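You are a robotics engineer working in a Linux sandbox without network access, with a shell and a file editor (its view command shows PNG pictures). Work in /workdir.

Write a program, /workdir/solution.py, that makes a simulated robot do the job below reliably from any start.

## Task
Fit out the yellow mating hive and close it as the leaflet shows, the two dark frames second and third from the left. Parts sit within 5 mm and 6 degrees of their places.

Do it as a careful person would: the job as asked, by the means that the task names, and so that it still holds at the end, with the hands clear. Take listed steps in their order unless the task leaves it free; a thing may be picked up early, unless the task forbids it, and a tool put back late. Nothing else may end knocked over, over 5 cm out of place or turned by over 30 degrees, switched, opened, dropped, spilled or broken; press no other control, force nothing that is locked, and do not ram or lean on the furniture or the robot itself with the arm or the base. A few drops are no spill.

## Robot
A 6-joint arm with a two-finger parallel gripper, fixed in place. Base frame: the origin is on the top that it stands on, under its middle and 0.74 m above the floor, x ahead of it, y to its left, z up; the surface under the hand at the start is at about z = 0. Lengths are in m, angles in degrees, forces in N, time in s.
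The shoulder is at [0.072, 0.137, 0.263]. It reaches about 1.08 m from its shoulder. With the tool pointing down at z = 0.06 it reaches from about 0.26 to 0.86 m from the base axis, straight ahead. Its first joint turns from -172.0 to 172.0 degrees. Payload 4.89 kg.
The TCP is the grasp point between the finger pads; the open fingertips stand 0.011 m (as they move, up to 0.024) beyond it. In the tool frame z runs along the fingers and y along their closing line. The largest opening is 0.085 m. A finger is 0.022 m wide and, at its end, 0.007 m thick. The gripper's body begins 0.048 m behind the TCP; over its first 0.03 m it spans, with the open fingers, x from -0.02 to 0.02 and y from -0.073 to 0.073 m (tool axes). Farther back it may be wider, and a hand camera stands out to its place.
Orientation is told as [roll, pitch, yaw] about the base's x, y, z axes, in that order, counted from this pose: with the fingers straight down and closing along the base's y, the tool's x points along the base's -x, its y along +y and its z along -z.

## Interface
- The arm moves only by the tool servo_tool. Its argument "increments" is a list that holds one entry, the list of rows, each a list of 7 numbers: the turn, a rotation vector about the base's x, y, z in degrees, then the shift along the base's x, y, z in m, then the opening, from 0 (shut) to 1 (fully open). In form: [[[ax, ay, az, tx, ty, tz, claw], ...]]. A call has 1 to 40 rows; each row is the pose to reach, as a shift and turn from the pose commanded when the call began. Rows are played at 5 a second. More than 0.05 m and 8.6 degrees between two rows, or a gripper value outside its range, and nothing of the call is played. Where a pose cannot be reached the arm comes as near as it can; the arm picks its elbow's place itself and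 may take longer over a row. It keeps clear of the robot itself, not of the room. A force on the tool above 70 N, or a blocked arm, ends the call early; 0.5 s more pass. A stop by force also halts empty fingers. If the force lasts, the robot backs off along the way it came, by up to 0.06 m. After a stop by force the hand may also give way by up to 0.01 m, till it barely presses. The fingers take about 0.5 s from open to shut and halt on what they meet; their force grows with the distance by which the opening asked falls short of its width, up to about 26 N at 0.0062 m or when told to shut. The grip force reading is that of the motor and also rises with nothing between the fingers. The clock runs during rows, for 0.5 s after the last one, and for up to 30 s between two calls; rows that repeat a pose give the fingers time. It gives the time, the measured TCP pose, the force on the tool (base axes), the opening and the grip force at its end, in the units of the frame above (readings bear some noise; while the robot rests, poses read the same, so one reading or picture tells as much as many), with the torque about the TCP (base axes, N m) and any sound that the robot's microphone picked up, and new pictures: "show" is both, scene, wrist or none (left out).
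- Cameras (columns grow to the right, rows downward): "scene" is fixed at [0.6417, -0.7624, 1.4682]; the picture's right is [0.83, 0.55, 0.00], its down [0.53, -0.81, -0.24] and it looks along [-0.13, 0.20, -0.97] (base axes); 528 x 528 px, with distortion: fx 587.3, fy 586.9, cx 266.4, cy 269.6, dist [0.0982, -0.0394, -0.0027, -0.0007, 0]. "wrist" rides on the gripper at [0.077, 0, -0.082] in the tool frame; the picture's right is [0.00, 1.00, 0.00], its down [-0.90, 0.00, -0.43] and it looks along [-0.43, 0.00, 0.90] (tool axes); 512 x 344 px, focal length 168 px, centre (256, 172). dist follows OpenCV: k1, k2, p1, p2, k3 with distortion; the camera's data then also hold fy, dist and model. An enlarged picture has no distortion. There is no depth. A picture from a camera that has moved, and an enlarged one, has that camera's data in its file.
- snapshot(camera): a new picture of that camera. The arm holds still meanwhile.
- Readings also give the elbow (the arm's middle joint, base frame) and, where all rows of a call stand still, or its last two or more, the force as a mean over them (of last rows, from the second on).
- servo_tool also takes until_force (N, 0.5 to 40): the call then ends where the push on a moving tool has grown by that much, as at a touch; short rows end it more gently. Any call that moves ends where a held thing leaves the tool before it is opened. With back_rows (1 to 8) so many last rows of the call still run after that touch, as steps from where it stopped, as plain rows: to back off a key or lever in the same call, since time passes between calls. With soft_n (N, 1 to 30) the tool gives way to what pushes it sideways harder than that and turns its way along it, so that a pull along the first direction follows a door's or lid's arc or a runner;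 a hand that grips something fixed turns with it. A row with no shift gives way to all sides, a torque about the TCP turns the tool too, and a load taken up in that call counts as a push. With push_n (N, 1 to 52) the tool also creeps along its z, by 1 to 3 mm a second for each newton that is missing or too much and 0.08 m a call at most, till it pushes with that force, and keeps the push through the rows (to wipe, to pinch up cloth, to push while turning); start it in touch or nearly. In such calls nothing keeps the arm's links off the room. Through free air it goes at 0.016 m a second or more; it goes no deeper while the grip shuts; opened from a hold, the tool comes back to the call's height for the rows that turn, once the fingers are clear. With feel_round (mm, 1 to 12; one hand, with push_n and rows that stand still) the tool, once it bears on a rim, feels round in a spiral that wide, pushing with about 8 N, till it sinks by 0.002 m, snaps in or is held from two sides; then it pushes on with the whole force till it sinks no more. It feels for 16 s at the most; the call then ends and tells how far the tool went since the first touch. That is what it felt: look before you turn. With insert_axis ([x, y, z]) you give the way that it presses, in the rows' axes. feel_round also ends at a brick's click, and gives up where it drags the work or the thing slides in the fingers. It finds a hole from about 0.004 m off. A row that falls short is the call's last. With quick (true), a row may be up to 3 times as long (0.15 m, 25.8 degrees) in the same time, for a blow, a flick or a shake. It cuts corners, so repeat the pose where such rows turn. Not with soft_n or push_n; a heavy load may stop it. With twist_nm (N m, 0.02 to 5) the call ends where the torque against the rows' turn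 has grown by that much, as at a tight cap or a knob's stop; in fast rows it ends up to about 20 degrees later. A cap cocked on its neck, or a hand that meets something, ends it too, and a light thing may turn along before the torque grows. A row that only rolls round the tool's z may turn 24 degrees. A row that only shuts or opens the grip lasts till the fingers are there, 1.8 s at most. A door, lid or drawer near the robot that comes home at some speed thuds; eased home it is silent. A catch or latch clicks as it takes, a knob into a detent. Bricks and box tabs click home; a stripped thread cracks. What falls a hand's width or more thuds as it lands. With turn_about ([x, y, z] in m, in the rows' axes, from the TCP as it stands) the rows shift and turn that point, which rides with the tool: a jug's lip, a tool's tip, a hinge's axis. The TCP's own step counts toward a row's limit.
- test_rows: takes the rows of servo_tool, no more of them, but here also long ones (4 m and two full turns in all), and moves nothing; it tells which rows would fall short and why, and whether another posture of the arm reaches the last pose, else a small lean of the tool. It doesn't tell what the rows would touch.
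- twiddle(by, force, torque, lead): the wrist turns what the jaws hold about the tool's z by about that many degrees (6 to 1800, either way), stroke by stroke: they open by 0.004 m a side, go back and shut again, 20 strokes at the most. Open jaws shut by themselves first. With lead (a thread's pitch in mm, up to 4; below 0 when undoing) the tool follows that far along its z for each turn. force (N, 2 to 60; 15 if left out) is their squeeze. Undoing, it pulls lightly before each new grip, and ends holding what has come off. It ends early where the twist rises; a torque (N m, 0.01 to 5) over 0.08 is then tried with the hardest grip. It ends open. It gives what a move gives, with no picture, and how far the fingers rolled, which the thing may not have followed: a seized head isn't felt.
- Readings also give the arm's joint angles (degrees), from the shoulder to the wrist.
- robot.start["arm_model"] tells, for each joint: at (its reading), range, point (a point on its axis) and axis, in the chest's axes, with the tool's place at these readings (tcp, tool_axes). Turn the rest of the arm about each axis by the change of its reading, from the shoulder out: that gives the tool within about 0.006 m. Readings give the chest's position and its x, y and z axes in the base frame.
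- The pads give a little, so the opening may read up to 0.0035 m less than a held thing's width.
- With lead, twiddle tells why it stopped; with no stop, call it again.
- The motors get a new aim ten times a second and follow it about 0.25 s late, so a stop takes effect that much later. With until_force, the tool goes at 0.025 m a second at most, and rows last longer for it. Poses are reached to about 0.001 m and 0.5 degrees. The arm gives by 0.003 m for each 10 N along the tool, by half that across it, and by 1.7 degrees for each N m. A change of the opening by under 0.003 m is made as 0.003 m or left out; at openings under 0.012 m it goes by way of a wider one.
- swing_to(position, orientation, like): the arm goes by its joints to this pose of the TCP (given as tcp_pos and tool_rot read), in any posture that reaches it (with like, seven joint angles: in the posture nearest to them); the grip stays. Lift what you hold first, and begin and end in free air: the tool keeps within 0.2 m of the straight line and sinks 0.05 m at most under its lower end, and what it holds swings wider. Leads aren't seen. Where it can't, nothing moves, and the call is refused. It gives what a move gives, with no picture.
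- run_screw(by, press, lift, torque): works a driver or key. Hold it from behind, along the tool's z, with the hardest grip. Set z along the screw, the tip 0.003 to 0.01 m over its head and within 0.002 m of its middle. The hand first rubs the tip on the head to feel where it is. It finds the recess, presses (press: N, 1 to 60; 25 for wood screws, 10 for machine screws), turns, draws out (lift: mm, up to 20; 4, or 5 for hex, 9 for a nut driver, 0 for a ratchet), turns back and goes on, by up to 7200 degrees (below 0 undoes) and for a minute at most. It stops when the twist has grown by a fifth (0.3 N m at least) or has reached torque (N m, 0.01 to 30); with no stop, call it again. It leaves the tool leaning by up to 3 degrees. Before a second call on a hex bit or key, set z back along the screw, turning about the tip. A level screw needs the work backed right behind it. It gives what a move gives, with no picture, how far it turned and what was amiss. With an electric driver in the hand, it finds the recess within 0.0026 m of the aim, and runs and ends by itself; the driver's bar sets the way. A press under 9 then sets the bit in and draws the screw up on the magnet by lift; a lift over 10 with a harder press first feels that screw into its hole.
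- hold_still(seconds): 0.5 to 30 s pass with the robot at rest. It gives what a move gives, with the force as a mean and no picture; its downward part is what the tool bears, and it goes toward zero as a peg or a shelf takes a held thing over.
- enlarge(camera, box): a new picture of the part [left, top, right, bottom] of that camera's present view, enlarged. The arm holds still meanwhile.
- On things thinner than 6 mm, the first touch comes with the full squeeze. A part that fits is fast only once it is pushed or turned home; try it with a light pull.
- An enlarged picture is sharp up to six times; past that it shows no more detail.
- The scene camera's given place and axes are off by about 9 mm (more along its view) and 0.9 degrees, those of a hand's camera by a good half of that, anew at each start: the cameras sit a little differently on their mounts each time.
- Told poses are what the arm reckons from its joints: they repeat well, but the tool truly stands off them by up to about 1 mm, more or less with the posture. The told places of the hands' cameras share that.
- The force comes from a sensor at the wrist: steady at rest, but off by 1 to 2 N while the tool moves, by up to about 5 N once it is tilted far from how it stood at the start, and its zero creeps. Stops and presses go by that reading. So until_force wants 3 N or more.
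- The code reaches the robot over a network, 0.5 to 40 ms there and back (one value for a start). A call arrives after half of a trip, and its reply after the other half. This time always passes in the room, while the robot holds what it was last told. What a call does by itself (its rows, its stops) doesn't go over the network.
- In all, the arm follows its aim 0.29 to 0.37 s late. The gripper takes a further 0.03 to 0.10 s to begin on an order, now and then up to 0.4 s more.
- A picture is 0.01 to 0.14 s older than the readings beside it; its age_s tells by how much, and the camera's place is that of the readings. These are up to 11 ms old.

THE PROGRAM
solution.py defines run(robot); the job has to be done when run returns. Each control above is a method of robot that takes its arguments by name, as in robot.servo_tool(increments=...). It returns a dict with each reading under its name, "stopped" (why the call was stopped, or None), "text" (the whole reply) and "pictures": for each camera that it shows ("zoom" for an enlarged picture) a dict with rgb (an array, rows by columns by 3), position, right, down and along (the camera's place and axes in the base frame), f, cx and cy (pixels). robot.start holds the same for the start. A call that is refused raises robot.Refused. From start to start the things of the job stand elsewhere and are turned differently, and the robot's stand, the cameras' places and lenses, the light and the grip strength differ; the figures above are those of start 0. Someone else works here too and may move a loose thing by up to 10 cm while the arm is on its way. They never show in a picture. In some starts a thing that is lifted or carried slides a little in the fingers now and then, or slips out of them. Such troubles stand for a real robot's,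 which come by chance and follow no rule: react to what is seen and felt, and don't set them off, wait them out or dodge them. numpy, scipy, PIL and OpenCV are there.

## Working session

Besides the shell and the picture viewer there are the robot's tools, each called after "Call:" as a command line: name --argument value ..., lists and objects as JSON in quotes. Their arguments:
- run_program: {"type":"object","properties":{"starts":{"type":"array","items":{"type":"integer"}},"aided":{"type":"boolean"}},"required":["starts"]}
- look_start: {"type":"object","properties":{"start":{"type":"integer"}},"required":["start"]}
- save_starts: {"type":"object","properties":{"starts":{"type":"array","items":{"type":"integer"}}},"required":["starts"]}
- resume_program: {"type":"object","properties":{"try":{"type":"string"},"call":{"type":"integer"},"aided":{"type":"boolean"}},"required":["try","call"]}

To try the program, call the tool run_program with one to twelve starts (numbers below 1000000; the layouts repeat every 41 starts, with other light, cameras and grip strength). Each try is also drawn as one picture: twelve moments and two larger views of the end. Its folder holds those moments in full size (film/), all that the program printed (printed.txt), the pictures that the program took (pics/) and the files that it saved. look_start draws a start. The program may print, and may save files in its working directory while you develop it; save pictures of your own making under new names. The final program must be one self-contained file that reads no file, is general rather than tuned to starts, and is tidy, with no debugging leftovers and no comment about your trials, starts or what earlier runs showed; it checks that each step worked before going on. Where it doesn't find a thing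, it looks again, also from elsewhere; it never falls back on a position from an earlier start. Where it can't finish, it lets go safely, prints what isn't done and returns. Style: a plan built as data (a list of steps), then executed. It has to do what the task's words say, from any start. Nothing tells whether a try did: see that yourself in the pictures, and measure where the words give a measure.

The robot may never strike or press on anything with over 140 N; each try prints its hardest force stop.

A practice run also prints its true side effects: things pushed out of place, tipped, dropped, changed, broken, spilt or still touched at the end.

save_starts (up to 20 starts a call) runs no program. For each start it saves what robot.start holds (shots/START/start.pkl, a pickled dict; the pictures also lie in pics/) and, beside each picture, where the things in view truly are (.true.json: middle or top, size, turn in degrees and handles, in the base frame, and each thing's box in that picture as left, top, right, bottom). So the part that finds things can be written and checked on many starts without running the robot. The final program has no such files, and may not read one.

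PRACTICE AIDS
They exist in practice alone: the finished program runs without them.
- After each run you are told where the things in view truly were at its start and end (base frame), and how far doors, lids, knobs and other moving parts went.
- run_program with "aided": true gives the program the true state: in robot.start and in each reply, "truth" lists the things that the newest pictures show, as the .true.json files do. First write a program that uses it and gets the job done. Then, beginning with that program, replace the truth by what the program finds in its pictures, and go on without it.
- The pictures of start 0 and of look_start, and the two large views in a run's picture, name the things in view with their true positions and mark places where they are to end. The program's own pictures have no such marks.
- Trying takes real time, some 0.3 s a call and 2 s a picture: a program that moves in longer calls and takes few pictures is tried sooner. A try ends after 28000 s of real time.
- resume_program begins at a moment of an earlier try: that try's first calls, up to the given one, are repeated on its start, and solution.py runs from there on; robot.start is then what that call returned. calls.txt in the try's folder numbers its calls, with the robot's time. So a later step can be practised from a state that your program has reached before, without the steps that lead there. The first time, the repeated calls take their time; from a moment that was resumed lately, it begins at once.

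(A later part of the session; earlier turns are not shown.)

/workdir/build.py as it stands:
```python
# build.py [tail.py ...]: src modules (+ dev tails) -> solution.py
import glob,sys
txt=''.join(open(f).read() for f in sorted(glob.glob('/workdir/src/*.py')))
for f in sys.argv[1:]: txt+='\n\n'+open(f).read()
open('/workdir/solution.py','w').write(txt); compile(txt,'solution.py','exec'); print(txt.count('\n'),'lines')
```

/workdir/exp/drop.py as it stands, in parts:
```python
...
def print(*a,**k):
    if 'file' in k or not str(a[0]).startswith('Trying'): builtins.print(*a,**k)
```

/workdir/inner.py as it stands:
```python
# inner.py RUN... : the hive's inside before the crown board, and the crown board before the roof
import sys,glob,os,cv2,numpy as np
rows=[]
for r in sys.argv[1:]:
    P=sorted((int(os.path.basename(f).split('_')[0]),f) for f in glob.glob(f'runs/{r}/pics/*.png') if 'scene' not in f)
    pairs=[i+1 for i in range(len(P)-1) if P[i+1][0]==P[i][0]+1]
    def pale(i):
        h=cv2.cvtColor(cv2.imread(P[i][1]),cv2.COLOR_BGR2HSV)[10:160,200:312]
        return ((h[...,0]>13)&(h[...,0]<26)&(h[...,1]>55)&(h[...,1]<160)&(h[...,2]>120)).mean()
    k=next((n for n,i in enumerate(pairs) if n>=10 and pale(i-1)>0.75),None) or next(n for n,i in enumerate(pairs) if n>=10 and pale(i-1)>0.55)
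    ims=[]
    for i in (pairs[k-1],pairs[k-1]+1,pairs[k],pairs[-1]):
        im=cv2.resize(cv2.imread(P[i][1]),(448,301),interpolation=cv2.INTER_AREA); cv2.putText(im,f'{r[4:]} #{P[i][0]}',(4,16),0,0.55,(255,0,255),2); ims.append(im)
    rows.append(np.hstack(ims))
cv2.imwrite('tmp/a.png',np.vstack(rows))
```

```bash
cd /workdir && python build.py && python unused.py; awk 'length>120' solution.py | wc -l; diff tmp/solution_043.py solution.py; cp solution.py tmp/solution_055.py; cp -r src tmp/src_055
```

```text
2047 lines
unused local search score
undefined []
0
655a656
> POST_STOP = 139  # at this turn of the base, the post is in the way of the shoulder itself
861,865c862,864
<     def straighten_wrist(self):
<         """Bring the wrist to the posture that joints_for plans with, in short swings that leave the base alone."""
<         if self.joints[4] > 0:
<             return
<         for joints in np.linspace(self.joints, joints_for(self.pose), 6)[1:]:
---
>     def change_posture(self, goal):
>         """Go to these joint angles in short swings, which unlike rows can pass from one posture to another."""
>         for joints in np.linspace(self.joints, goal, 6)[1:]:
868,869c867,882
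<             self.note(self.call("swing_to", position=pose[:3, 3].tolist(), orientation=orientation.tolist(),
<                                 like=np.insert(joints, 2, 0).tolist()))
---
>             if self.note(self.call("swing_to", position=pose[:3, 3].tolist(), orientation=orientation.tolist(),
>                                    like=np.insert(joints, 2, 0).tolist())):
>                 break
>         if np.abs(self.joints - goal).max() > 10:
>             raise Trouble("the arm did not come into its working posture")
> 
>     def face_table(self):
>         """If the arm reaches over backwards, stand it up and turn its base round. The tool keeps its orientation."""
>         base, lift, bend, tip, lean, roll = self.joints
>         if base > POST_STOP:
>             raise Trouble("the arm's shoulder stands behind the post and cannot turn past it")
>         if abs(base) > 90:
>             forward = np.clip(base, -85, 85)
>             for to_base, to_lift, to_bend in ((base, -45, 50), (forward, -45, 50), (forward, 0, 80)):
>                 to_tip = tip + to_lift - lift + to_bend - bend
>                 self.change_posture([to_base, to_lift, to_bend, to_tip, lean, roll + to_base - base])
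1165a1179,1185
> def right_way_round(bench, thing, match, views):
>     """The match, or the same back to front if the thing looks much alike both ways and the views favour that."""
>     if thing.kind.mirrors is not BACK_TO_FRONT or bench.riders(thing):
>         return match
>     return preferred(match, judge(bench, thing, match.pose @ turn("z", 180), views, 0.005), 1.05)
> 
> 
1226a1247,1248
>     if not half_hidden:
>         match = right_way_round(bench, thing, match, views)
1326,1327c1348,1349
< def survey(bench):
<     """Look over the table from high up. The base stays still, as its shoulder might sweep the leaflet."""
---
> def get_ready(bench):
>     """Raise the hand, and bring the arm to the posture that joints_for plans with."""
1328a1351
>     arm.face_table()
1332c1355,1360
<     arm.straighten_wrist()
---
>     if arm.joints[4] < 0:
>         arm.change_posture(joints_for(ready))
> 
> 
> def survey(bench):
>     """Look over the table from high up. The base stays still, as its shoulder might sweep the leaflet."""
1784c1812
<         match = judge(bench, thing, spot.goal, views, 0.004, level=True)
---
>         match = right_way_round(bench, thing, judge(bench, thing, spot.goal, views, 0.004, level=True), views)
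1969a1998
>     ("bring the arm to its working posture", get_ready),
```

Call:
run_program --starts '[36,1,39,40,2049,3060]' --aided false

```text
start 36: the program ran to its end; ended at 1 s after 1 calls; force stops 0; side effects: none; picture: runs/055_start36/film.png
truly, at the start (base frame, m): mating hive body middle [0.567, 0.02, 0.059], turned 149.0 degrees; pale wax frame middle [0.245, -0.296, 0.06], turned 42.0 degrees; dark comb frame middle [0.378, -0.174, 0.06], turned 42.0 degrees; dark comb frame middle [0.278, -0.266, 0.06], turned 42.0 degrees; pale wax frame middle [0.345, -0.205, 0.06], turned 42.0 degrees; pale wax frame middle [0.411, -0.144, 0.06], turned 42.0 degrees; bee candy block middle [0.688, 0.201, 0.053], turned -152.0 degrees; bee candy block middle [0.833, 0.171, 0.053], turned -9.0 degrees; entrance slide middle [0.871, 0.229, 0.032], turned 41.0 degrees; hive feeder middle [0.736, 0.134, 0.056], turned -34.0 degrees; queen excluder middle [0.312, -0.235, 0.057], turned 42.0 degrees; crown board middle [0.91, 0.117, 0.019], turned 41.0 degrees; queen cage middle [0.794, 0.347, 0.037], turned 26.0 degrees; feed hole cork middle [0.89, 0.306, 0.019], turned 125.0 degrees; hive roof middle [0.446, -0.35, 0.039], turned 42.0 degrees; frame board middle [0.389, -0.287, 0.049], turned 42.0 degrees
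truly, at the end (base frame, m): mating hive body middle [0.567, 0.02, 0.059], turned 149.0 degrees; pale wax frame middle [0.245, -0.296, 0.06], turned 42.0 degrees; dark comb frame middle [0.378, -0.174, 0.06], turned 42.0 degrees; dark comb frame middle [0.278, -0.266, 0.06], turned 42.0 degrees; pale wax frame middle [0.345, -0.205, 0.06], turned 42.0 degrees; pale wax frame middle [0.411, -0.144, 0.06], turned 42.0 degrees; bee candy block middle [0.688, 0.201, 0.053], turned -152.0 degrees; bee candy block middle [0.833, 0.171, 0.053], turned -9.0 degrees; entrance slide middle [0.871, 0.229, 0.032], turned 41.0 degrees; hive feeder middle [0.736, 0.134, 0.056], turned -34.0 degrees; queen excluder middle [0.312, -0.235, 0.057], turned 42.0 degrees; crown board middle [0.91, 0.117, 0.019], turned 41.0 degrees; queen cage middle [0.794, 0.347, 0.037], turned 26.0 degrees; feed hole cork middle [0.89, 0.306, 0.019], turned 125.0 degrees; hive roof middle [0.446, -0.35, 0.039], turned 42.0 degrees; frame board middle [0.389, -0.287, 0.049], turned 42.0 degrees
Stopped: the arm's shoulder stands behind the post and cannot turn past it. Not done: bring the arm to its working posture; find the hive and its parts; make room for the arm; take stock; put the entrance slide in its guides; stand the feeder at the right end; put a candy block in the feeder's front half; put a candy block in the feeder's back half; see that the feeder has kept its place; hang the excluder beside the feeder; hang a dark frame second from the left; hang a dark frame third from the left; hang a pale frame first from the left; hang a pale frame fourth from the left; hang a pale frame fifth from the left; lay the crown board on, its big hole over the feeder; put the cork in the big hole; hang the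 queen cage in the small hole; put the roof on.

start 1: the program ran to its end; ended at 1025 s after 387 calls; force stops 0; side effects: none; picture: runs/055_start1/film.png
truly, at the start (base frame, m): mating hive body middle [0.592, -0.002, 0.059], turned -82.0 degrees; pale wax frame middle [0.251, -0.289, 0.06], turned 47.0 degrees; dark comb frame middle [0.374, -0.158, 0.06], turned 47.0 degrees; dark comb frame middle [0.282, -0.256, 0.06], turned 47.0 degrees; pale wax frame middle [0.343, -0.191, 0.06], turned 47.0 degrees; pale wax frame middle [0.405, -0.126, 0.06], turned 47.0 degrees; bee candy block middle [0.814, 0.178, 0.053], turned 145.0 degrees; bee candy block middle [0.784, 0.087, 0.053], turned -168.0 degrees; entrance slide middle [0.864, 0.203, 0.017], turned -115.0 degrees; hive feeder middle [0.734, 0.164, 0.056], turned 47.0 degrees; queen excluder middle [0.313, -0.224, 0.057], turned 47.0 degrees; crown board middle [0.943, 0.118, 0.019], turned 47.0 degrees; queen cage middle [0.803, 0.33, 0.037], turned 139.0 degrees; feed hole cork middle [0.661, 0.255, 0.011], turned -138.0 degrees; hive roof middle [0.413, -0.393, 0.039], turned -142.0 degrees; mating hive leaflet middle [0.295, 0.257, 0.133], turned 49.0 degrees
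truly, at the end (base frame, m): mating hive body middle [0.593, -0.001, 0.059], turned -82.0 degrees; entrance slide middle [0.529, 0.025, 0.039], turned -82.0 degrees; hive roof middle [0.611, 0.003, 0.131], turned -82.0 degrees
Trying again: the candy block is not where it was.
The hive is fitted out and closed.

start 39: the program ran to its end; ended at 933 s after 362 calls; force stops 0; side effects: none; picture: runs/055_start39/film.png
truly, at the start (base frame, m): mating hive body middle [0.558, 0.092, 0.059], turned 45.0 degrees; pale wax frame middle [0.271, -0.214, 0.06], turned 47.0 degrees; dark comb frame middle [0.393, -0.082, 0.06], turned 47.0 degrees; dark comb frame middle [0.301, -0.181, 0.06], turned 47.0 degrees; pale wax frame middle [0.362, -0.115, 0.06], turned 47.0 degrees; pale wax frame middle [0.423, -0.049, 0.06], turned 47.0 degrees; bee candy block middle [0.757, 0.38, 0.053], turned -9.0 degrees; bee candy block middle [0.844, 0.37, 0.053], turned -143.0 degrees; entrance slide middle [0.799, 0.229, 0.014], turned -21.0 degrees; hive feeder middle [0.707, 0.233, 0.056], turned 45.0 degrees; queen excluder middle [0.332, -0.148, 0.057], turned 47.0 degrees; crown board middle [0.835, 0.087, 0.019], turned 35.0 degrees; queen cage middle [0.897, 0.25, 0.037], turned -85.0 degrees; feed hole cork middle [0.787, 0.454, 0.011], turned -114.0 degrees; hive roof middle [0.476, -0.25, 0.039], turned 47.0 degrees; feeder board middle [0.845, 0.251, 0.027], turned 45.0 degrees
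truly, at the end (base frame, m): mating hive body middle [0.559, 0.094, 0.059], turned 45.0 degrees; pale wax frame middle [0.542, 0.104, 0.068], turned -135.0 degrees; dark comb frame middle [0.499, 0.061, 0.068], turned 44.0 degrees; dark comb frame middle [0.52, 0.082, 0.068], turned 45.0 degrees; pale wax frame middle [0.565, 0.127, 0.068], turned 45.0 degrees; pale wax frame middle [0.476, 0.04, 0.068], turned 44.0 degrees; entrance slide middle [0.576, 0.027, 0.038], turned 45.0 degrees; queen excluder middle [0.587, 0.147, 0.065], turned 45.0 degrees; crown board middle [0.545, 0.107, 0.124], turned 45.0 degrees; queen cage middle [0.509, 0.071, 0.106], turned -155.0 degrees; feed hole cork middle [0.608, 0.17, 0.124], turned -99.0 degrees; hive roof middle [0.546, 0.106, 0.131], turned 45.0 degrees
Trying again: the queen cage did not come up.
The hive is fitted out and closed.

start 40: the program ran to its end; ended at 835 s after 329 calls; force stops 0; side effects: none; picture: runs/055_start40/film.png
truly, at the start (base frame, m): mating hive body middle [0.559, 0.028, 0.059], turned -148.0 degrees; pale wax frame middle [0.265, -0.296, 0.06], turned 45.0 degrees; dark comb frame middle [0.393, -0.17, 0.06], turned 45.0 degrees; dark comb frame middle [0.297, -0.265, 0.06], turned 45.0 degrees; pale wax frame middle [0.361, -0.201, 0.06], turned 45.0 degrees; pale wax frame middle [0.425, -0.138, 0.06], turned 45.0 degrees; bee candy block middle [0.758, 0.145, 0.053], turned -125.0 degrees; bee candy block middle [0.821, 0.168, 0.053], turned -112.0 degrees; entrance slide middle [0.881, 0.216, 0.032], turned 41.0 degrees; hive feeder middle [0.689, 0.197, 0.056], turned 51.0 degrees; queen excluder middle [0.329, -0.233, 0.057], turned 45.0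 degrees; crown board middle [0.908, 0.079, 0.019], turned -147.0 degrees; queen cage middle [0.783, 0.283, 0.039], turned 8.0 degrees; feed hole cork middle [0.739, 0.342, 0.011], turned 41.0 degrees; hive roof middle [0.468, -0.342, 0.039], turned 45.0 degrees; blue t-shirt middle [0.588, 0.622, 0.037], its own corners (two of the hem, then the upper outer ends) [[0.63, 0.643, 0.005], [0.595, 0.601, 0.005], [0.532, 0.539, 0.005], [0.584, 0.691, 0.005]], the middle of its top edge [0.566, 0.602, 0.061], 19% lying open
truly, at the end (base frame, m): mating hive body middle [0.558, 0.027, 0.059], turned -148.0 degrees; pale wax frame middle [0.544, -0.002, 0.068], turned 32.0 degrees; dark comb frame middle [0.624, 0.047, 0.068], turned 32.0 degrees; dark comb frame middle [0.598, 0.03, 0.068], turned 32.0 degrees; pale wax frame middle [0.572, 0.014, 0.068], turned 32.0 degrees; pale wax frame middle [0.65, 0.062, 0.068], turned 32.0 degrees; queen excluder middle [0.519, -0.017, 0.065], turned 32.0 degrees; crown board middle [0.569, 0.012, 0.124], turned -148.0 degrees; queen cage middle [0.612, 0.038, 0.106], turned -15.0 degrees; feed hole cork middle [0.493, -0.036, 0.124], turned 10.0 degrees; hive roof middle [0.569, 0.012, 0.131], turned 32.0 degrees
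The hive is fitted out and closed.

start 2049: the program ran to its end; ended at 843 s after 328 calls; force stops 0; side effects: none; picture: runs/055_start2049/film.png
truly, at the start (base frame, m): mating hive body middle [0.559, 0.028, 0.059], turned -148.0 degrees; pale wax frame middle [0.265, -0.296, 0.06], turned 45.0 degrees; dark comb frame middle [0.393, -0.17, 0.06], turned 45.0 degrees; dark comb frame middle [0.297, -0.265, 0.06], turned 45.0 degrees; pale wax frame middle [0.361, -0.201, 0.06], turned 45.0 degrees; pale wax frame middle [0.425, -0.138, 0.06], turned 45.0 degrees; bee candy block middle [0.758, 0.145, 0.053], turned -125.0 degrees; bee candy block middle [0.821, 0.168, 0.053], turned -112.0 degrees; entrance slide middle [0.881, 0.216, 0.032], turned 41.0 degrees; hive feeder middle [0.689, 0.197, 0.056], turned 51.0 degrees; queen excluder middle [0.329, -0.233, 0.057], turned 45.0 degrees; crown board middle [0.908, 0.079, 0.019], turned -147.0 degrees; queen cage middle [0.783, 0.283, 0.039], turned 8.0 degrees; feed hole cork middle [0.739, 0.342, 0.011], turned 41.0 degrees; hive roof middle [0.468, -0.342, 0.039], turned 45.0 degrees; blue t-shirt middle [0.588, 0.622, 0.037], its own corners (two of the hem, then the upper outer ends) [[0.63, 0.643, 0.005], [0.595, 0.601, 0.005], [0.532, 0.539, 0.005], [0.584, 0.691, 0.005]], the middle of its top edge [0.566, 0.602, 0.061], 19% lying open
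truly, at the end (base frame, m): mating hive body middle [0.558, 0.027, 0.059], turned -148.0 degrees; pale wax frame middle [0.544, -0.003, 0.068], turned 33.0 degrees; dark comb frame middle [0.624, 0.048, 0.068], turned 32.0 degrees; dark comb frame middle [0.598, 0.031, 0.068], turned 32.0 degrees; pale wax frame middle [0.571, 0.015, 0.068], turned 32.0 degrees; pale wax frame middle [0.649, 0.063, 0.068], turned 32.0 degrees; queen excluder middle [0.52, -0.02, 0.065], turned 32.0 degrees; crown board middle [0.568, 0.011, 0.124], turned -148.0 degrees; queen cage middle [0.61, 0.038, 0.106], turned -27.0 degrees; feed hole cork middle [0.492, -0.037, 0.124], turned 15.0 degrees; hive roof middle [0.568, 0.01, 0.131], turned 32.0 degrees
The hive is fitted out and closed.

start 3060: the program ran to its end; ended at 826 s after 320 calls; force stops 0; side effects: none; picture: runs/055_start3060/film.png
truly, at the start (base frame, m): mating hive body middle [0.639, -0.044, 0.059], turned -47.0 degrees; pale wax frame middle [0.253, -0.275, 0.06], turned 45.0 degrees; dark comb frame middle [0.379, -0.147, 0.06], turned 45.0 degrees; dark comb frame middle [0.285, -0.243, 0.06], turned 45.0 degrees; pale wax frame middle [0.348, -0.179, 0.06], turned 45.0 degrees; pale wax frame middle [0.411, -0.115, 0.06], turned 45.0 degrees; bee candy block middle [0.767, 0.248, 0.053], turned -46.0 degrees; bee candy block middle [0.819, 0.16, 0.053], turned -98.0 degrees; entrance slide middle [0.894, 0.225, 0.032], turned 44.0 degrees; hive feeder middle [0.732, 0.169, 0.056], turned 44.0 degrees; queen excluder middle [0.316, -0.211, 0.057], turned 45.0 degrees; crown board middle [0.911, 0.093, 0.019], turned 42.0 degrees; queen cage middle [0.831, 0.276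, 0.037], turned 107.0 degrees; feed hole cork middle [0.747, 0.337, 0.011], turned -134.0 degrees; hive roof middle [0.456, -0.318, 0.039], turned 45.0 degrees; blue t-shirt middle [0.588, 0.622, 0.037], its own corners (two of the hem, then the upper outer ends) [[0.63, 0.643, 0.005], [0.595, 0.601, 0.005], [0.532, 0.539, 0.005], [0.584, 0.691, 0.005]], the middle of its top edge [0.566, 0.602, 0.061], 19% lying open
truly, at the end (base frame, m): mating hive body middle [0.642, -0.047, 0.059], turned -47.0 degrees; pale wax frame middle [0.675, -0.054, 0.068], turned 133.0 degrees; dark comb frame middle [0.61, 0.014, 0.068], turned 133.0 degrees; dark comb frame middle [0.631, -0.009, 0.068], turned 133.0 degrees; pale wax frame middle [0.59, 0.036, 0.068], turned 133.0 degrees; pale wax frame middle [0.653, -0.031, 0.068], turned 133.0 degrees; entrance slide middle [0.575, -0.061, 0.038], turned -47.0 degrees; queen excluder middle [0.695, -0.076, 0.065], turned 133.0 degrees; crown board middle [0.656, -0.035, 0.124], turned -47.0 degrees; queen cage middle [0.622, 0.003, 0.106], turned 70.0 degrees; feed hole cork middle [0.717, -0.101, 0.124], turned 174.0 degrees; hive roof middle [0.656, -0.035, 0.131], turned 133.0 degrees
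The hive is fitted out and closed.
```

```bash
cd /workdir && cat runs/055_start36/calls.txt; python inner.py 055_start1 055_start39 055_start40 055_start2049 055_start3060; cp tmp/a.png tmp/a1.png; python -c "print([(s,s%41) for s in (4113,5203,6317,7429,8537,9641)])"
```

```text
1 1.3 s servo_tool
[(4113, 13), (5203, 37), (6317, 3), (7429, 8), (8537, 9), (9641, 6)]
```

Call:
run_program --starts '[4113,5203,6317,7429,8537,9641]' --aided false

```text
start 4113: the program ran to its end; ended at 1376 s after 543 calls; force stops 0; side effects: none; picture: runs/056_start4113/film.png
truly, at the start (base frame, m): mating hive body middle [0.691, -0.029, 0.059], turned 137.0 degrees; pale wax frame middle [0.278, -0.258, 0.06], turned 46.0 degrees; dark comb frame middle [0.402, -0.128, 0.06], turned 46.0 degrees; dark comb frame middle [0.309, -0.226, 0.06], turned 46.0 degrees; pale wax frame middle [0.371, -0.161, 0.06], turned 46.0 degrees; pale wax frame middle [0.433, -0.096, 0.06], turned 46.0 degrees; bee candy block middle [0.767, 0.273, 0.053], turned 45.0 degrees; bee candy block middle [0.714, 0.263, 0.053], turned 35.0 degrees; entrance slide middle [0.86, 0.283, 0.014], turned -45.0 degrees; hive feeder middle [0.787, 0.166, 0.056], turned -144.0 degrees; queen excluder middle [0.34, -0.193, 0.057], turned 46.0 degrees; crown board middle [0.998, 0.199, 0.019], turned 35.0 degrees; queen cage middle [0.831, 0.231, 0.037], turned 88.0 degrees; feed hole cork middle [0.882, 0.405, 0.019], turned 90.0 degrees; hive roof middle [0.547, -0.247, 0.039], turned 55.0 degrees; mating hive leaflet middle [0.316, 0.328, 0.133], turned 43.0 degrees
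truly, at the end (base frame, m): mating hive body middle [0.691, -0.027, 0.059], turned 137.0 degrees; pale wax frame middle [0.658, -0.022, 0.068], turned 137.0 degrees; dark comb frame middle [0.728, -0.086, 0.068], turned 137.0 degrees; dark comb frame middle [0.705, -0.065, 0.068], turned 137.0 degrees; pale wax frame middle [0.749, -0.107, 0.068], turned 137.0 degrees; pale wax frame middle [0.682, -0.043, 0.068], turned 137.0 degrees; entrance slide middle [0.757, -0.008, 0.038], turned 137.0 degrees; queen excluder middle [0.637, -0.001, 0.065], turned 137.0 degrees; crown board middle [0.679, -0.041, 0.124], turned 137.0 degrees; queen cage middle [0.717, -0.076, 0.106], turned 48.0 degrees; feed hole cork middle [0.613, 0.02, 0.124], turned 13.0 degrees; hive roof middle [0.679, -0.042, 0.131], turned 137.0 degrees
Trying again: the hand met something on its way to the entrance slide.
Trying again: the hand met something on its way to the entrance slide.
Trying again: the excluder is not where it was.
Trying again: the excluder would not go into its place.
The hive is fitted out and closed.

start 5203: the program ran to its end; ended at 957 s after 374 calls; force stops 0; side effects: none; picture: runs/056_start5203/film.png
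truly, at the start (base frame, m): mating hive body middle [0.686, -0.027, 0.059], turned 145.0 degrees; pale wax frame middle [0.298, -0.27, 0.06], turned 50.0 degrees; dark comb frame middle [0.415, -0.132, 0.06], turned 50.0 degrees; dark comb frame middle [0.327, -0.235, 0.06], turned 50.0 degrees; pale wax frame middle [0.385, -0.167, 0.06], turned 50.0 degrees; pale wax frame middle [0.444, -0.098, 0.06], turned 50.0 degrees; bee candy block middle [0.859, 0.051, 0.053], turned 134.0 degrees; bee candy block middle [0.835, 0.199, 0.053], turned -127.0 degrees; entrance slide middle [0.896, 0.283, 0.025], turned 3.0 degrees; hive feeder middle [0.743, 0.201, 0.056], turned 44.0 degrees; queen excluder middle [0.356, -0.201, 0.057], turned 50.0 degrees; crown board middle [0.975, 0.163, 0.019], turned 55.0 degrees; queen cage middle [0.804, 0.343, 0.037], turned 72.0 degrees; feed hole cork middle [0.849, 0.391, 0.019], turned 103.0 degrees; hive roof middle [0.504, -0.297, 0.039], turned 50.0 degrees; mating hive leaflet middle [0.326, 0.279, 0.133], turned 49.0 degrees
truly, at the end (base frame, m): mating hive body middle [0.686, -0.027, 0.059], turned 145.0 degrees; entrance slide middle [0.749, 0.001, 0.038], turned 145.0 degrees; hive roof middle [0.675, -0.044, 0.131], turned 145.0 degrees
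The hive is fitted out and closed.

start 6317: the program ran to its end; ended at 960 s after 376 calls; force stops 0; side effects: none; picture: runs/056_start6317/film.png
truly, at the start (base frame, m): mating hive body middle [0.514, -0.021, 0.059], turned 48.0 degrees; pale wax frame middle [0.227, -0.328, 0.06], turned 45.0 degrees; dark comb frame middle [0.353, -0.199, 0.06], turned 45.0 degrees; dark comb frame middle [0.259, -0.296, 0.06], turned 45.0 degrees; pale wax frame middle [0.322, -0.231, 0.06], turned 45.0 degrees; pale wax frame middle [0.385, -0.167, 0.06], turned 45.0 degrees; bee candy block middle [0.665, 0.219, 0.053], turned -159.0 degrees; bee candy block middle [0.791, 0.132, 0.053], turned -122.0 degrees; entrance slide middle [0.714, 0.275, 0.013], turned 87.0 degrees; hive feeder middle [0.712, 0.077, 0.056], turned 155.0 degrees; queen excluder middle [0.29, -0.263, 0.057], turned 45.0 degrees; crown board middle [0.879, 0.076, 0.019], turned 45.0 degrees; queen cage middle [0.799, 0.233, 0.037], turned -180.0 degrees; feed hole cork middle [0.747, 0.396, 0.011], turned 171.0 degrees; hive roof middle [0.425, -0.388, 0.039], turned -144.0 degrees; blue t-shirt middle [0.553, 0.587, 0.037], its own corners (two of the hem, then the upper outer ends) [[0.595, 0.607, 0.005], [0.559, 0.565, 0.005], [0.496, 0.504, 0.005], [0.548, 0.656, 0.005]], the middle of its top edge [0.53, 0.567, 0.061], 19% lying open
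truly, at the end (base frame, m): mating hive body middle [0.514, -0.02, 0.059], turned 48.0 degrees; entrance slide middle [0.535, -0.086, 0.038], turned 48.0 degrees; hive roof middle [0.501, -0.006, 0.131], turned -132.0 degrees
The hive is fitted out and closed.

start 7429: the program ran to its end; ended at 1026 s after 414 calls; force stops 0; side effects: none; picture: runs/056_start7429/film.png
truly, at the start (base frame, m): mating hive body middle [0.478, -0.341, 0.059], turned 0.0 degrees; pale wax frame middle [0.033, -0.33, 0.06], turned 0.0 degrees; dark comb frame middle [0.213, -0.33, 0.06], turned 0.0 degrees; dark comb frame middle [0.078, -0.33, 0.06], turned 0.0 degrees; pale wax frame middle [0.168, -0.33, 0.06], turned 0.0 degrees; pale wax frame middle [0.258, -0.33, 0.06], turned 0.0 degrees; bee candy block middle [0.753, -0.422, 0.053], turned -172.0 degrees; bee candy block middle [0.754, -0.301, 0.053], turned 34.0 degrees; entrance slide middle [0.796, -0.379, 0.024], turned -9.0 degrees; hive feeder middle [0.67, -0.369, 0.056], turned 161.0 degrees; queen excluder middle [0.123, -0.33, 0.057], turned 0.0 degrees; crown board middle [0.775, -0.518, 0.019], turned 0.0 degrees; queen cage middle [0.81, -0.3, 0.039], turned 0.0 degrees; feed hole cork middle [0.974, -0.343, 0.011], turned -54.0 degrees; hive roof middle [0.239, -0.511, 0.039], turned 1.0 degrees; mating hive leaflet middle [0.414, 0.042, 0.133], turned 1.0 degrees
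truly, at the end (base frame, m): mating hive body middle [0.478, -0.341, 0.059], turned 0.0 degrees; entrance slide middle [0.442, -0.4, 0.038], turned 0.0 degrees; hive roof middle [0.479, -0.322, 0.131], turned -1.0 degrees
Trying again: the arm was stopped on its way (stopped in row 6: the held thing left the tool; the commanded pose is now the measured one).
The hive is fitted out and closed.

start 8537: the program ran to its end; ended at 973 s after 391 calls; force stops 0; side effects: none; picture: runs/056_start8537/film.png
truly, at the start (base frame, m): mating hive body middle [0.565, -0.143, 0.059], turned 105.0 degrees; pale wax frame middle [0.174, -0.363, 0.06], turned 48.0 degrees; dark comb frame middle [0.295, -0.23, 0.06], turned 48.0 degrees; dark comb frame middle [0.204, -0.33, 0.06], turned 48.0 degrees; pale wax frame middle [0.265, -0.263, 0.06], turned 48.0 degrees; pale wax frame middle [0.325, -0.196, 0.06], turned 48.0 degrees; bee candy block middle [0.693, 0.033, 0.053], turned -32.0 degrees; bee candy block middle [0.721, 0.097, 0.053], turned 3.0 degrees; entrance slide middle [0.812, 0.128, 0.014], turned 48.0 degrees; hive feeder middle [0.598, 0.107, 0.056], turned -174.0 degrees; queen excluder middle [0.234, -0.296, 0.057], turned 48.0 degrees; crown board middle [0.844, 0.04, 0.019], turned 45.0 degrees; queen cage middle [0.654, 0.155, 0.037], turned -69.0 degrees; feed hole cork middle [0.865, 0.301, 0.011], turned 37.0 degrees; hive roof middle [0.379, -0.398, 0.039], turned 48.0 degrees; feeder board middle [0.774, 0.11, 0.027], turned 45.0 degrees
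truly, at the end (base frame, m): mating hive body middle [0.565, -0.14, 0.059], turned 106.0 degrees; entrance slide middle [0.632, -0.158, 0.039], turned 106.0 degrees; hive roof middle [0.547, -0.146, 0.131], turned 106.0 degrees
Trying again: the pale frame did not come up.
The hive is fitted out and closed.

start 9641: the program ran to its end; ended at 904 s after 352 calls; force stops 0; side effects: none; picture: runs/056_start9641/film.png
truly, at the start (base frame, m): mating hive body middle [0.57, 0.033, 0.059], turned 42.0 degrees; pale wax frame middle [0.249, -0.29, 0.06], turned 48.0 degrees; dark comb frame middle [0.369, -0.156, 0.06], turned 48.0 degrees; dark comb frame middle [0.279, -0.256, 0.06], turned 48.0 degrees; pale wax frame middle [0.339, -0.19, 0.06], turned 48.0 degrees; pale wax frame middle [0.399, -0.123, 0.06], turned 48.0 degrees; bee candy block middle [0.786, 0.166, 0.053], turned 76.0 degrees; bee candy block middle [0.848, 0.285, 0.053], turned -16.0 degrees; entrance slide middle [0.875, 0.239, 0.025], turned -102.0 degrees; hive feeder middle [0.707, 0.163, 0.056], turned 45.0 degrees; queen excluder middle [0.309, -0.223, 0.057], turned 48.0 degrees; crown board middle [0.824, 0.029, 0.019], turned 52.0 degrees; queen cage middle [0.759, 0.104, 0.037], turned -31.0 degrees; feed hole cork middle [0.731, 0.314, 0.011], turned -104.0 degrees; hive roof middle [0.43, -0.382, 0.038], turned 43.0 degrees; frame board middle [0.39, -0.267, 0.049], turned 48.0 degrees
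truly, at the end (base frame, m): mating hive body middle [0.573, 0.037, 0.059], turned 42.0 degrees; pale wax frame middle [0.556, 0.048, 0.068], turned 42.0 degrees; dark comb frame middle [0.51, 0.006, 0.068], turned 42.0 degrees; dark comb frame middle [0.534, 0.028, 0.068], turned -138.0 degrees; pale wax frame middle [0.581, 0.068, 0.068], turned 42.0 degrees; pale wax frame middle [0.488, -0.014, 0.068], turned 41.0 degrees; entrance slide middle [0.586, -0.031, 0.038], turned 42.0 degrees; queen excluder middle [0.603, 0.088, 0.065], turned 42.0 degrees; crown board middle [0.56, 0.051, 0.124], turned 42.0 degrees; queen cage middle [0.522, 0.017, 0.106], turned -61.0 degrees; feed hole cork middle [0.632, 0.114, 0.131], turned -105.0 degrees; hive roof middle [0.561, 0.051, 0.133], turned 41.0 degrees
Trying again: the pale frame did not come up.
The hive is fitted out and closed.
```

```bash
cd /workdir && python inner.py 056_start4113 056_start5203 056_start6317 056_start7429 056_start8537 056_start9641; cp tmp/a.png tmp/a2.png; ls runs/056_start9641/pics/*.png | tail -24 | xargs -n1 basename | tr '\n' ' '; tail -75 runs/056_start9641/calls.txt | tr '\n' ';'; python - <<'EOF'
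import cv2,numpy as np,glob,os
fs=sorted(glob.glob('/workdir/runs/056_start9641/pics/*.png'))[-20:]
ims=[]
for f in fs:
    im=cv2.resize(cv2.imread(f),(448,301),interpolation=cv2.INTER_AREA); cv2.putText(im,os.path.basename(f),(4,16),0,0.55,(255,0,255),2); ims.append(im)
cv2.imwrite('/workdir/tmp/a3.png',np.vstack([np.hstack(ims[i:i+4]) for i in range(0,20,4)]))
EOF
```

```text
319_wrist.png 324_wrist.png 325_zoom.png 332_wrist.png 333_zoom.png 339_zoom.png 341_zoom.png 343_zoom.png 345_zoom.png 350_zoom.png 351_zoom.png 357_zoom.png 359_zoom.png 361_zoom.png 363_zoom.png 368_zoom.png 369_zoom.png 375_zoom.png 377_zoom.png 380_zoom.png 382_wrist.png 387_wrist.png 388_zoom.png 395_wrist.png 278 738.8 s servo_tool;279 738.9 s snapshot;280 743.0 s servo_tool;281 744.6 s servo_tool;282 746.9 s servo_tool;283 750.9 s servo_tool;284 751.0 s snapshot;285 751.0 s enlarge;286 755.2 s servo_tool;287 758.0 s servo_tool;288 759.4 s servo_tool;289 761.2 s servo_tool;290 764.4 s servo_tool;291 764.4 s snapshot;292 764.5 s enlarge;293 768.7 s servo_tool;294 771.4 s servo_tool;295 773.5 s servo_tool;296 775.1 s servo_tool;297 778.6 s servo_tool;298 778.6 s enlarge;299 782.3 s servo_tool;300 782.4 s enlarge;301 786.4 s servo_tool;302 786.4 s enlarge;303 791.5 s servo_tool;304 791.5 s enlarge;305 795.7 s servo_tool;306 797.3 s servo_tool;307 799.6 s servo_tool;308 803.6 s servo_tool;309 803.6 s enlarge;310 803.6 s enlarge;311 807.8 s servo_tool;312 810.1 s servo_tool;313 811.6 s servo_tool;314 815.1 s servo_tool;315 815.2 s enlarge;316 817.6 s servo_tool;317 817.6 s enlarge;318 821.6 s servo_tool;319 821.6 s enlarge;320 829.4 s servo_tool;321 829.4 s enlarge;322 833.6 s servo_tool;323 835.1 s servo_tool;324 837.4 s servo_tool;325 841.9 s servo_tool;326 841.9 s enlarge;327 841.9 s enlarge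;328 849.0 s servo_tool;329 851.2 s servo_tool;330 852.7 s servo_tool;331 856.2 s servo_tool;332 856.2 s enlarge;333 859.7 s servo_tool;334 859.7 s enlarge;335 864.8 s servo_tool;336 865.7 s servo_tool;337 865.7 s enlarge;338 869.8 s servo_tool;339 869.9 s snapshot;340 874.1 s servo_tool;341 875.8 s servo_tool;342 878.1 s servo_tool;343 883.2 s servo_tool;344 883.2 s snapshot;345 883.2 s enlarge;346 888.1 s servo_tool;347 892.8 s servo_tool;348 895.7 s servo_tool;349 897.1 s servo_tool;350 900.6 s servo_tool;351 900.6 s snapshot;352 903.7 s servo_tool;
```

```bash
cd /workdir && ls runs | tail -20 && ls tmp/a*.png && wc -l solution.py src/*.py
```

```text
045_start35
045_start36
045_start37
045_start38
052_start36
053_start36
054_start13
054_start94
055_start1
055_start2049
055_start3060
055_start36
055_start39
055_start40
056_start4113
056_start5203
056_start6317
056_start7429
056_start8537
056_start9641
tmp/a.png
tmp/a1.png
tmp/a2.png
tmp/a3.png
  2047 solution.py
    26 src/a_head.py
   167 src/b_geom.py
    50 src/c_colours.py
   123 src/d_shapes.py
   189 src/e_sight.py
    92 src/f_search.py
   235 src/g_arm.py
   132 src/h_bench.py
   132 src/i_things.py
   261 src/j_find.py
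   221 src/k_choose.py
   254 src/l_hands.py
   104 src/m_leaflet.py
    61 src/z_main.py
  4094 total
```

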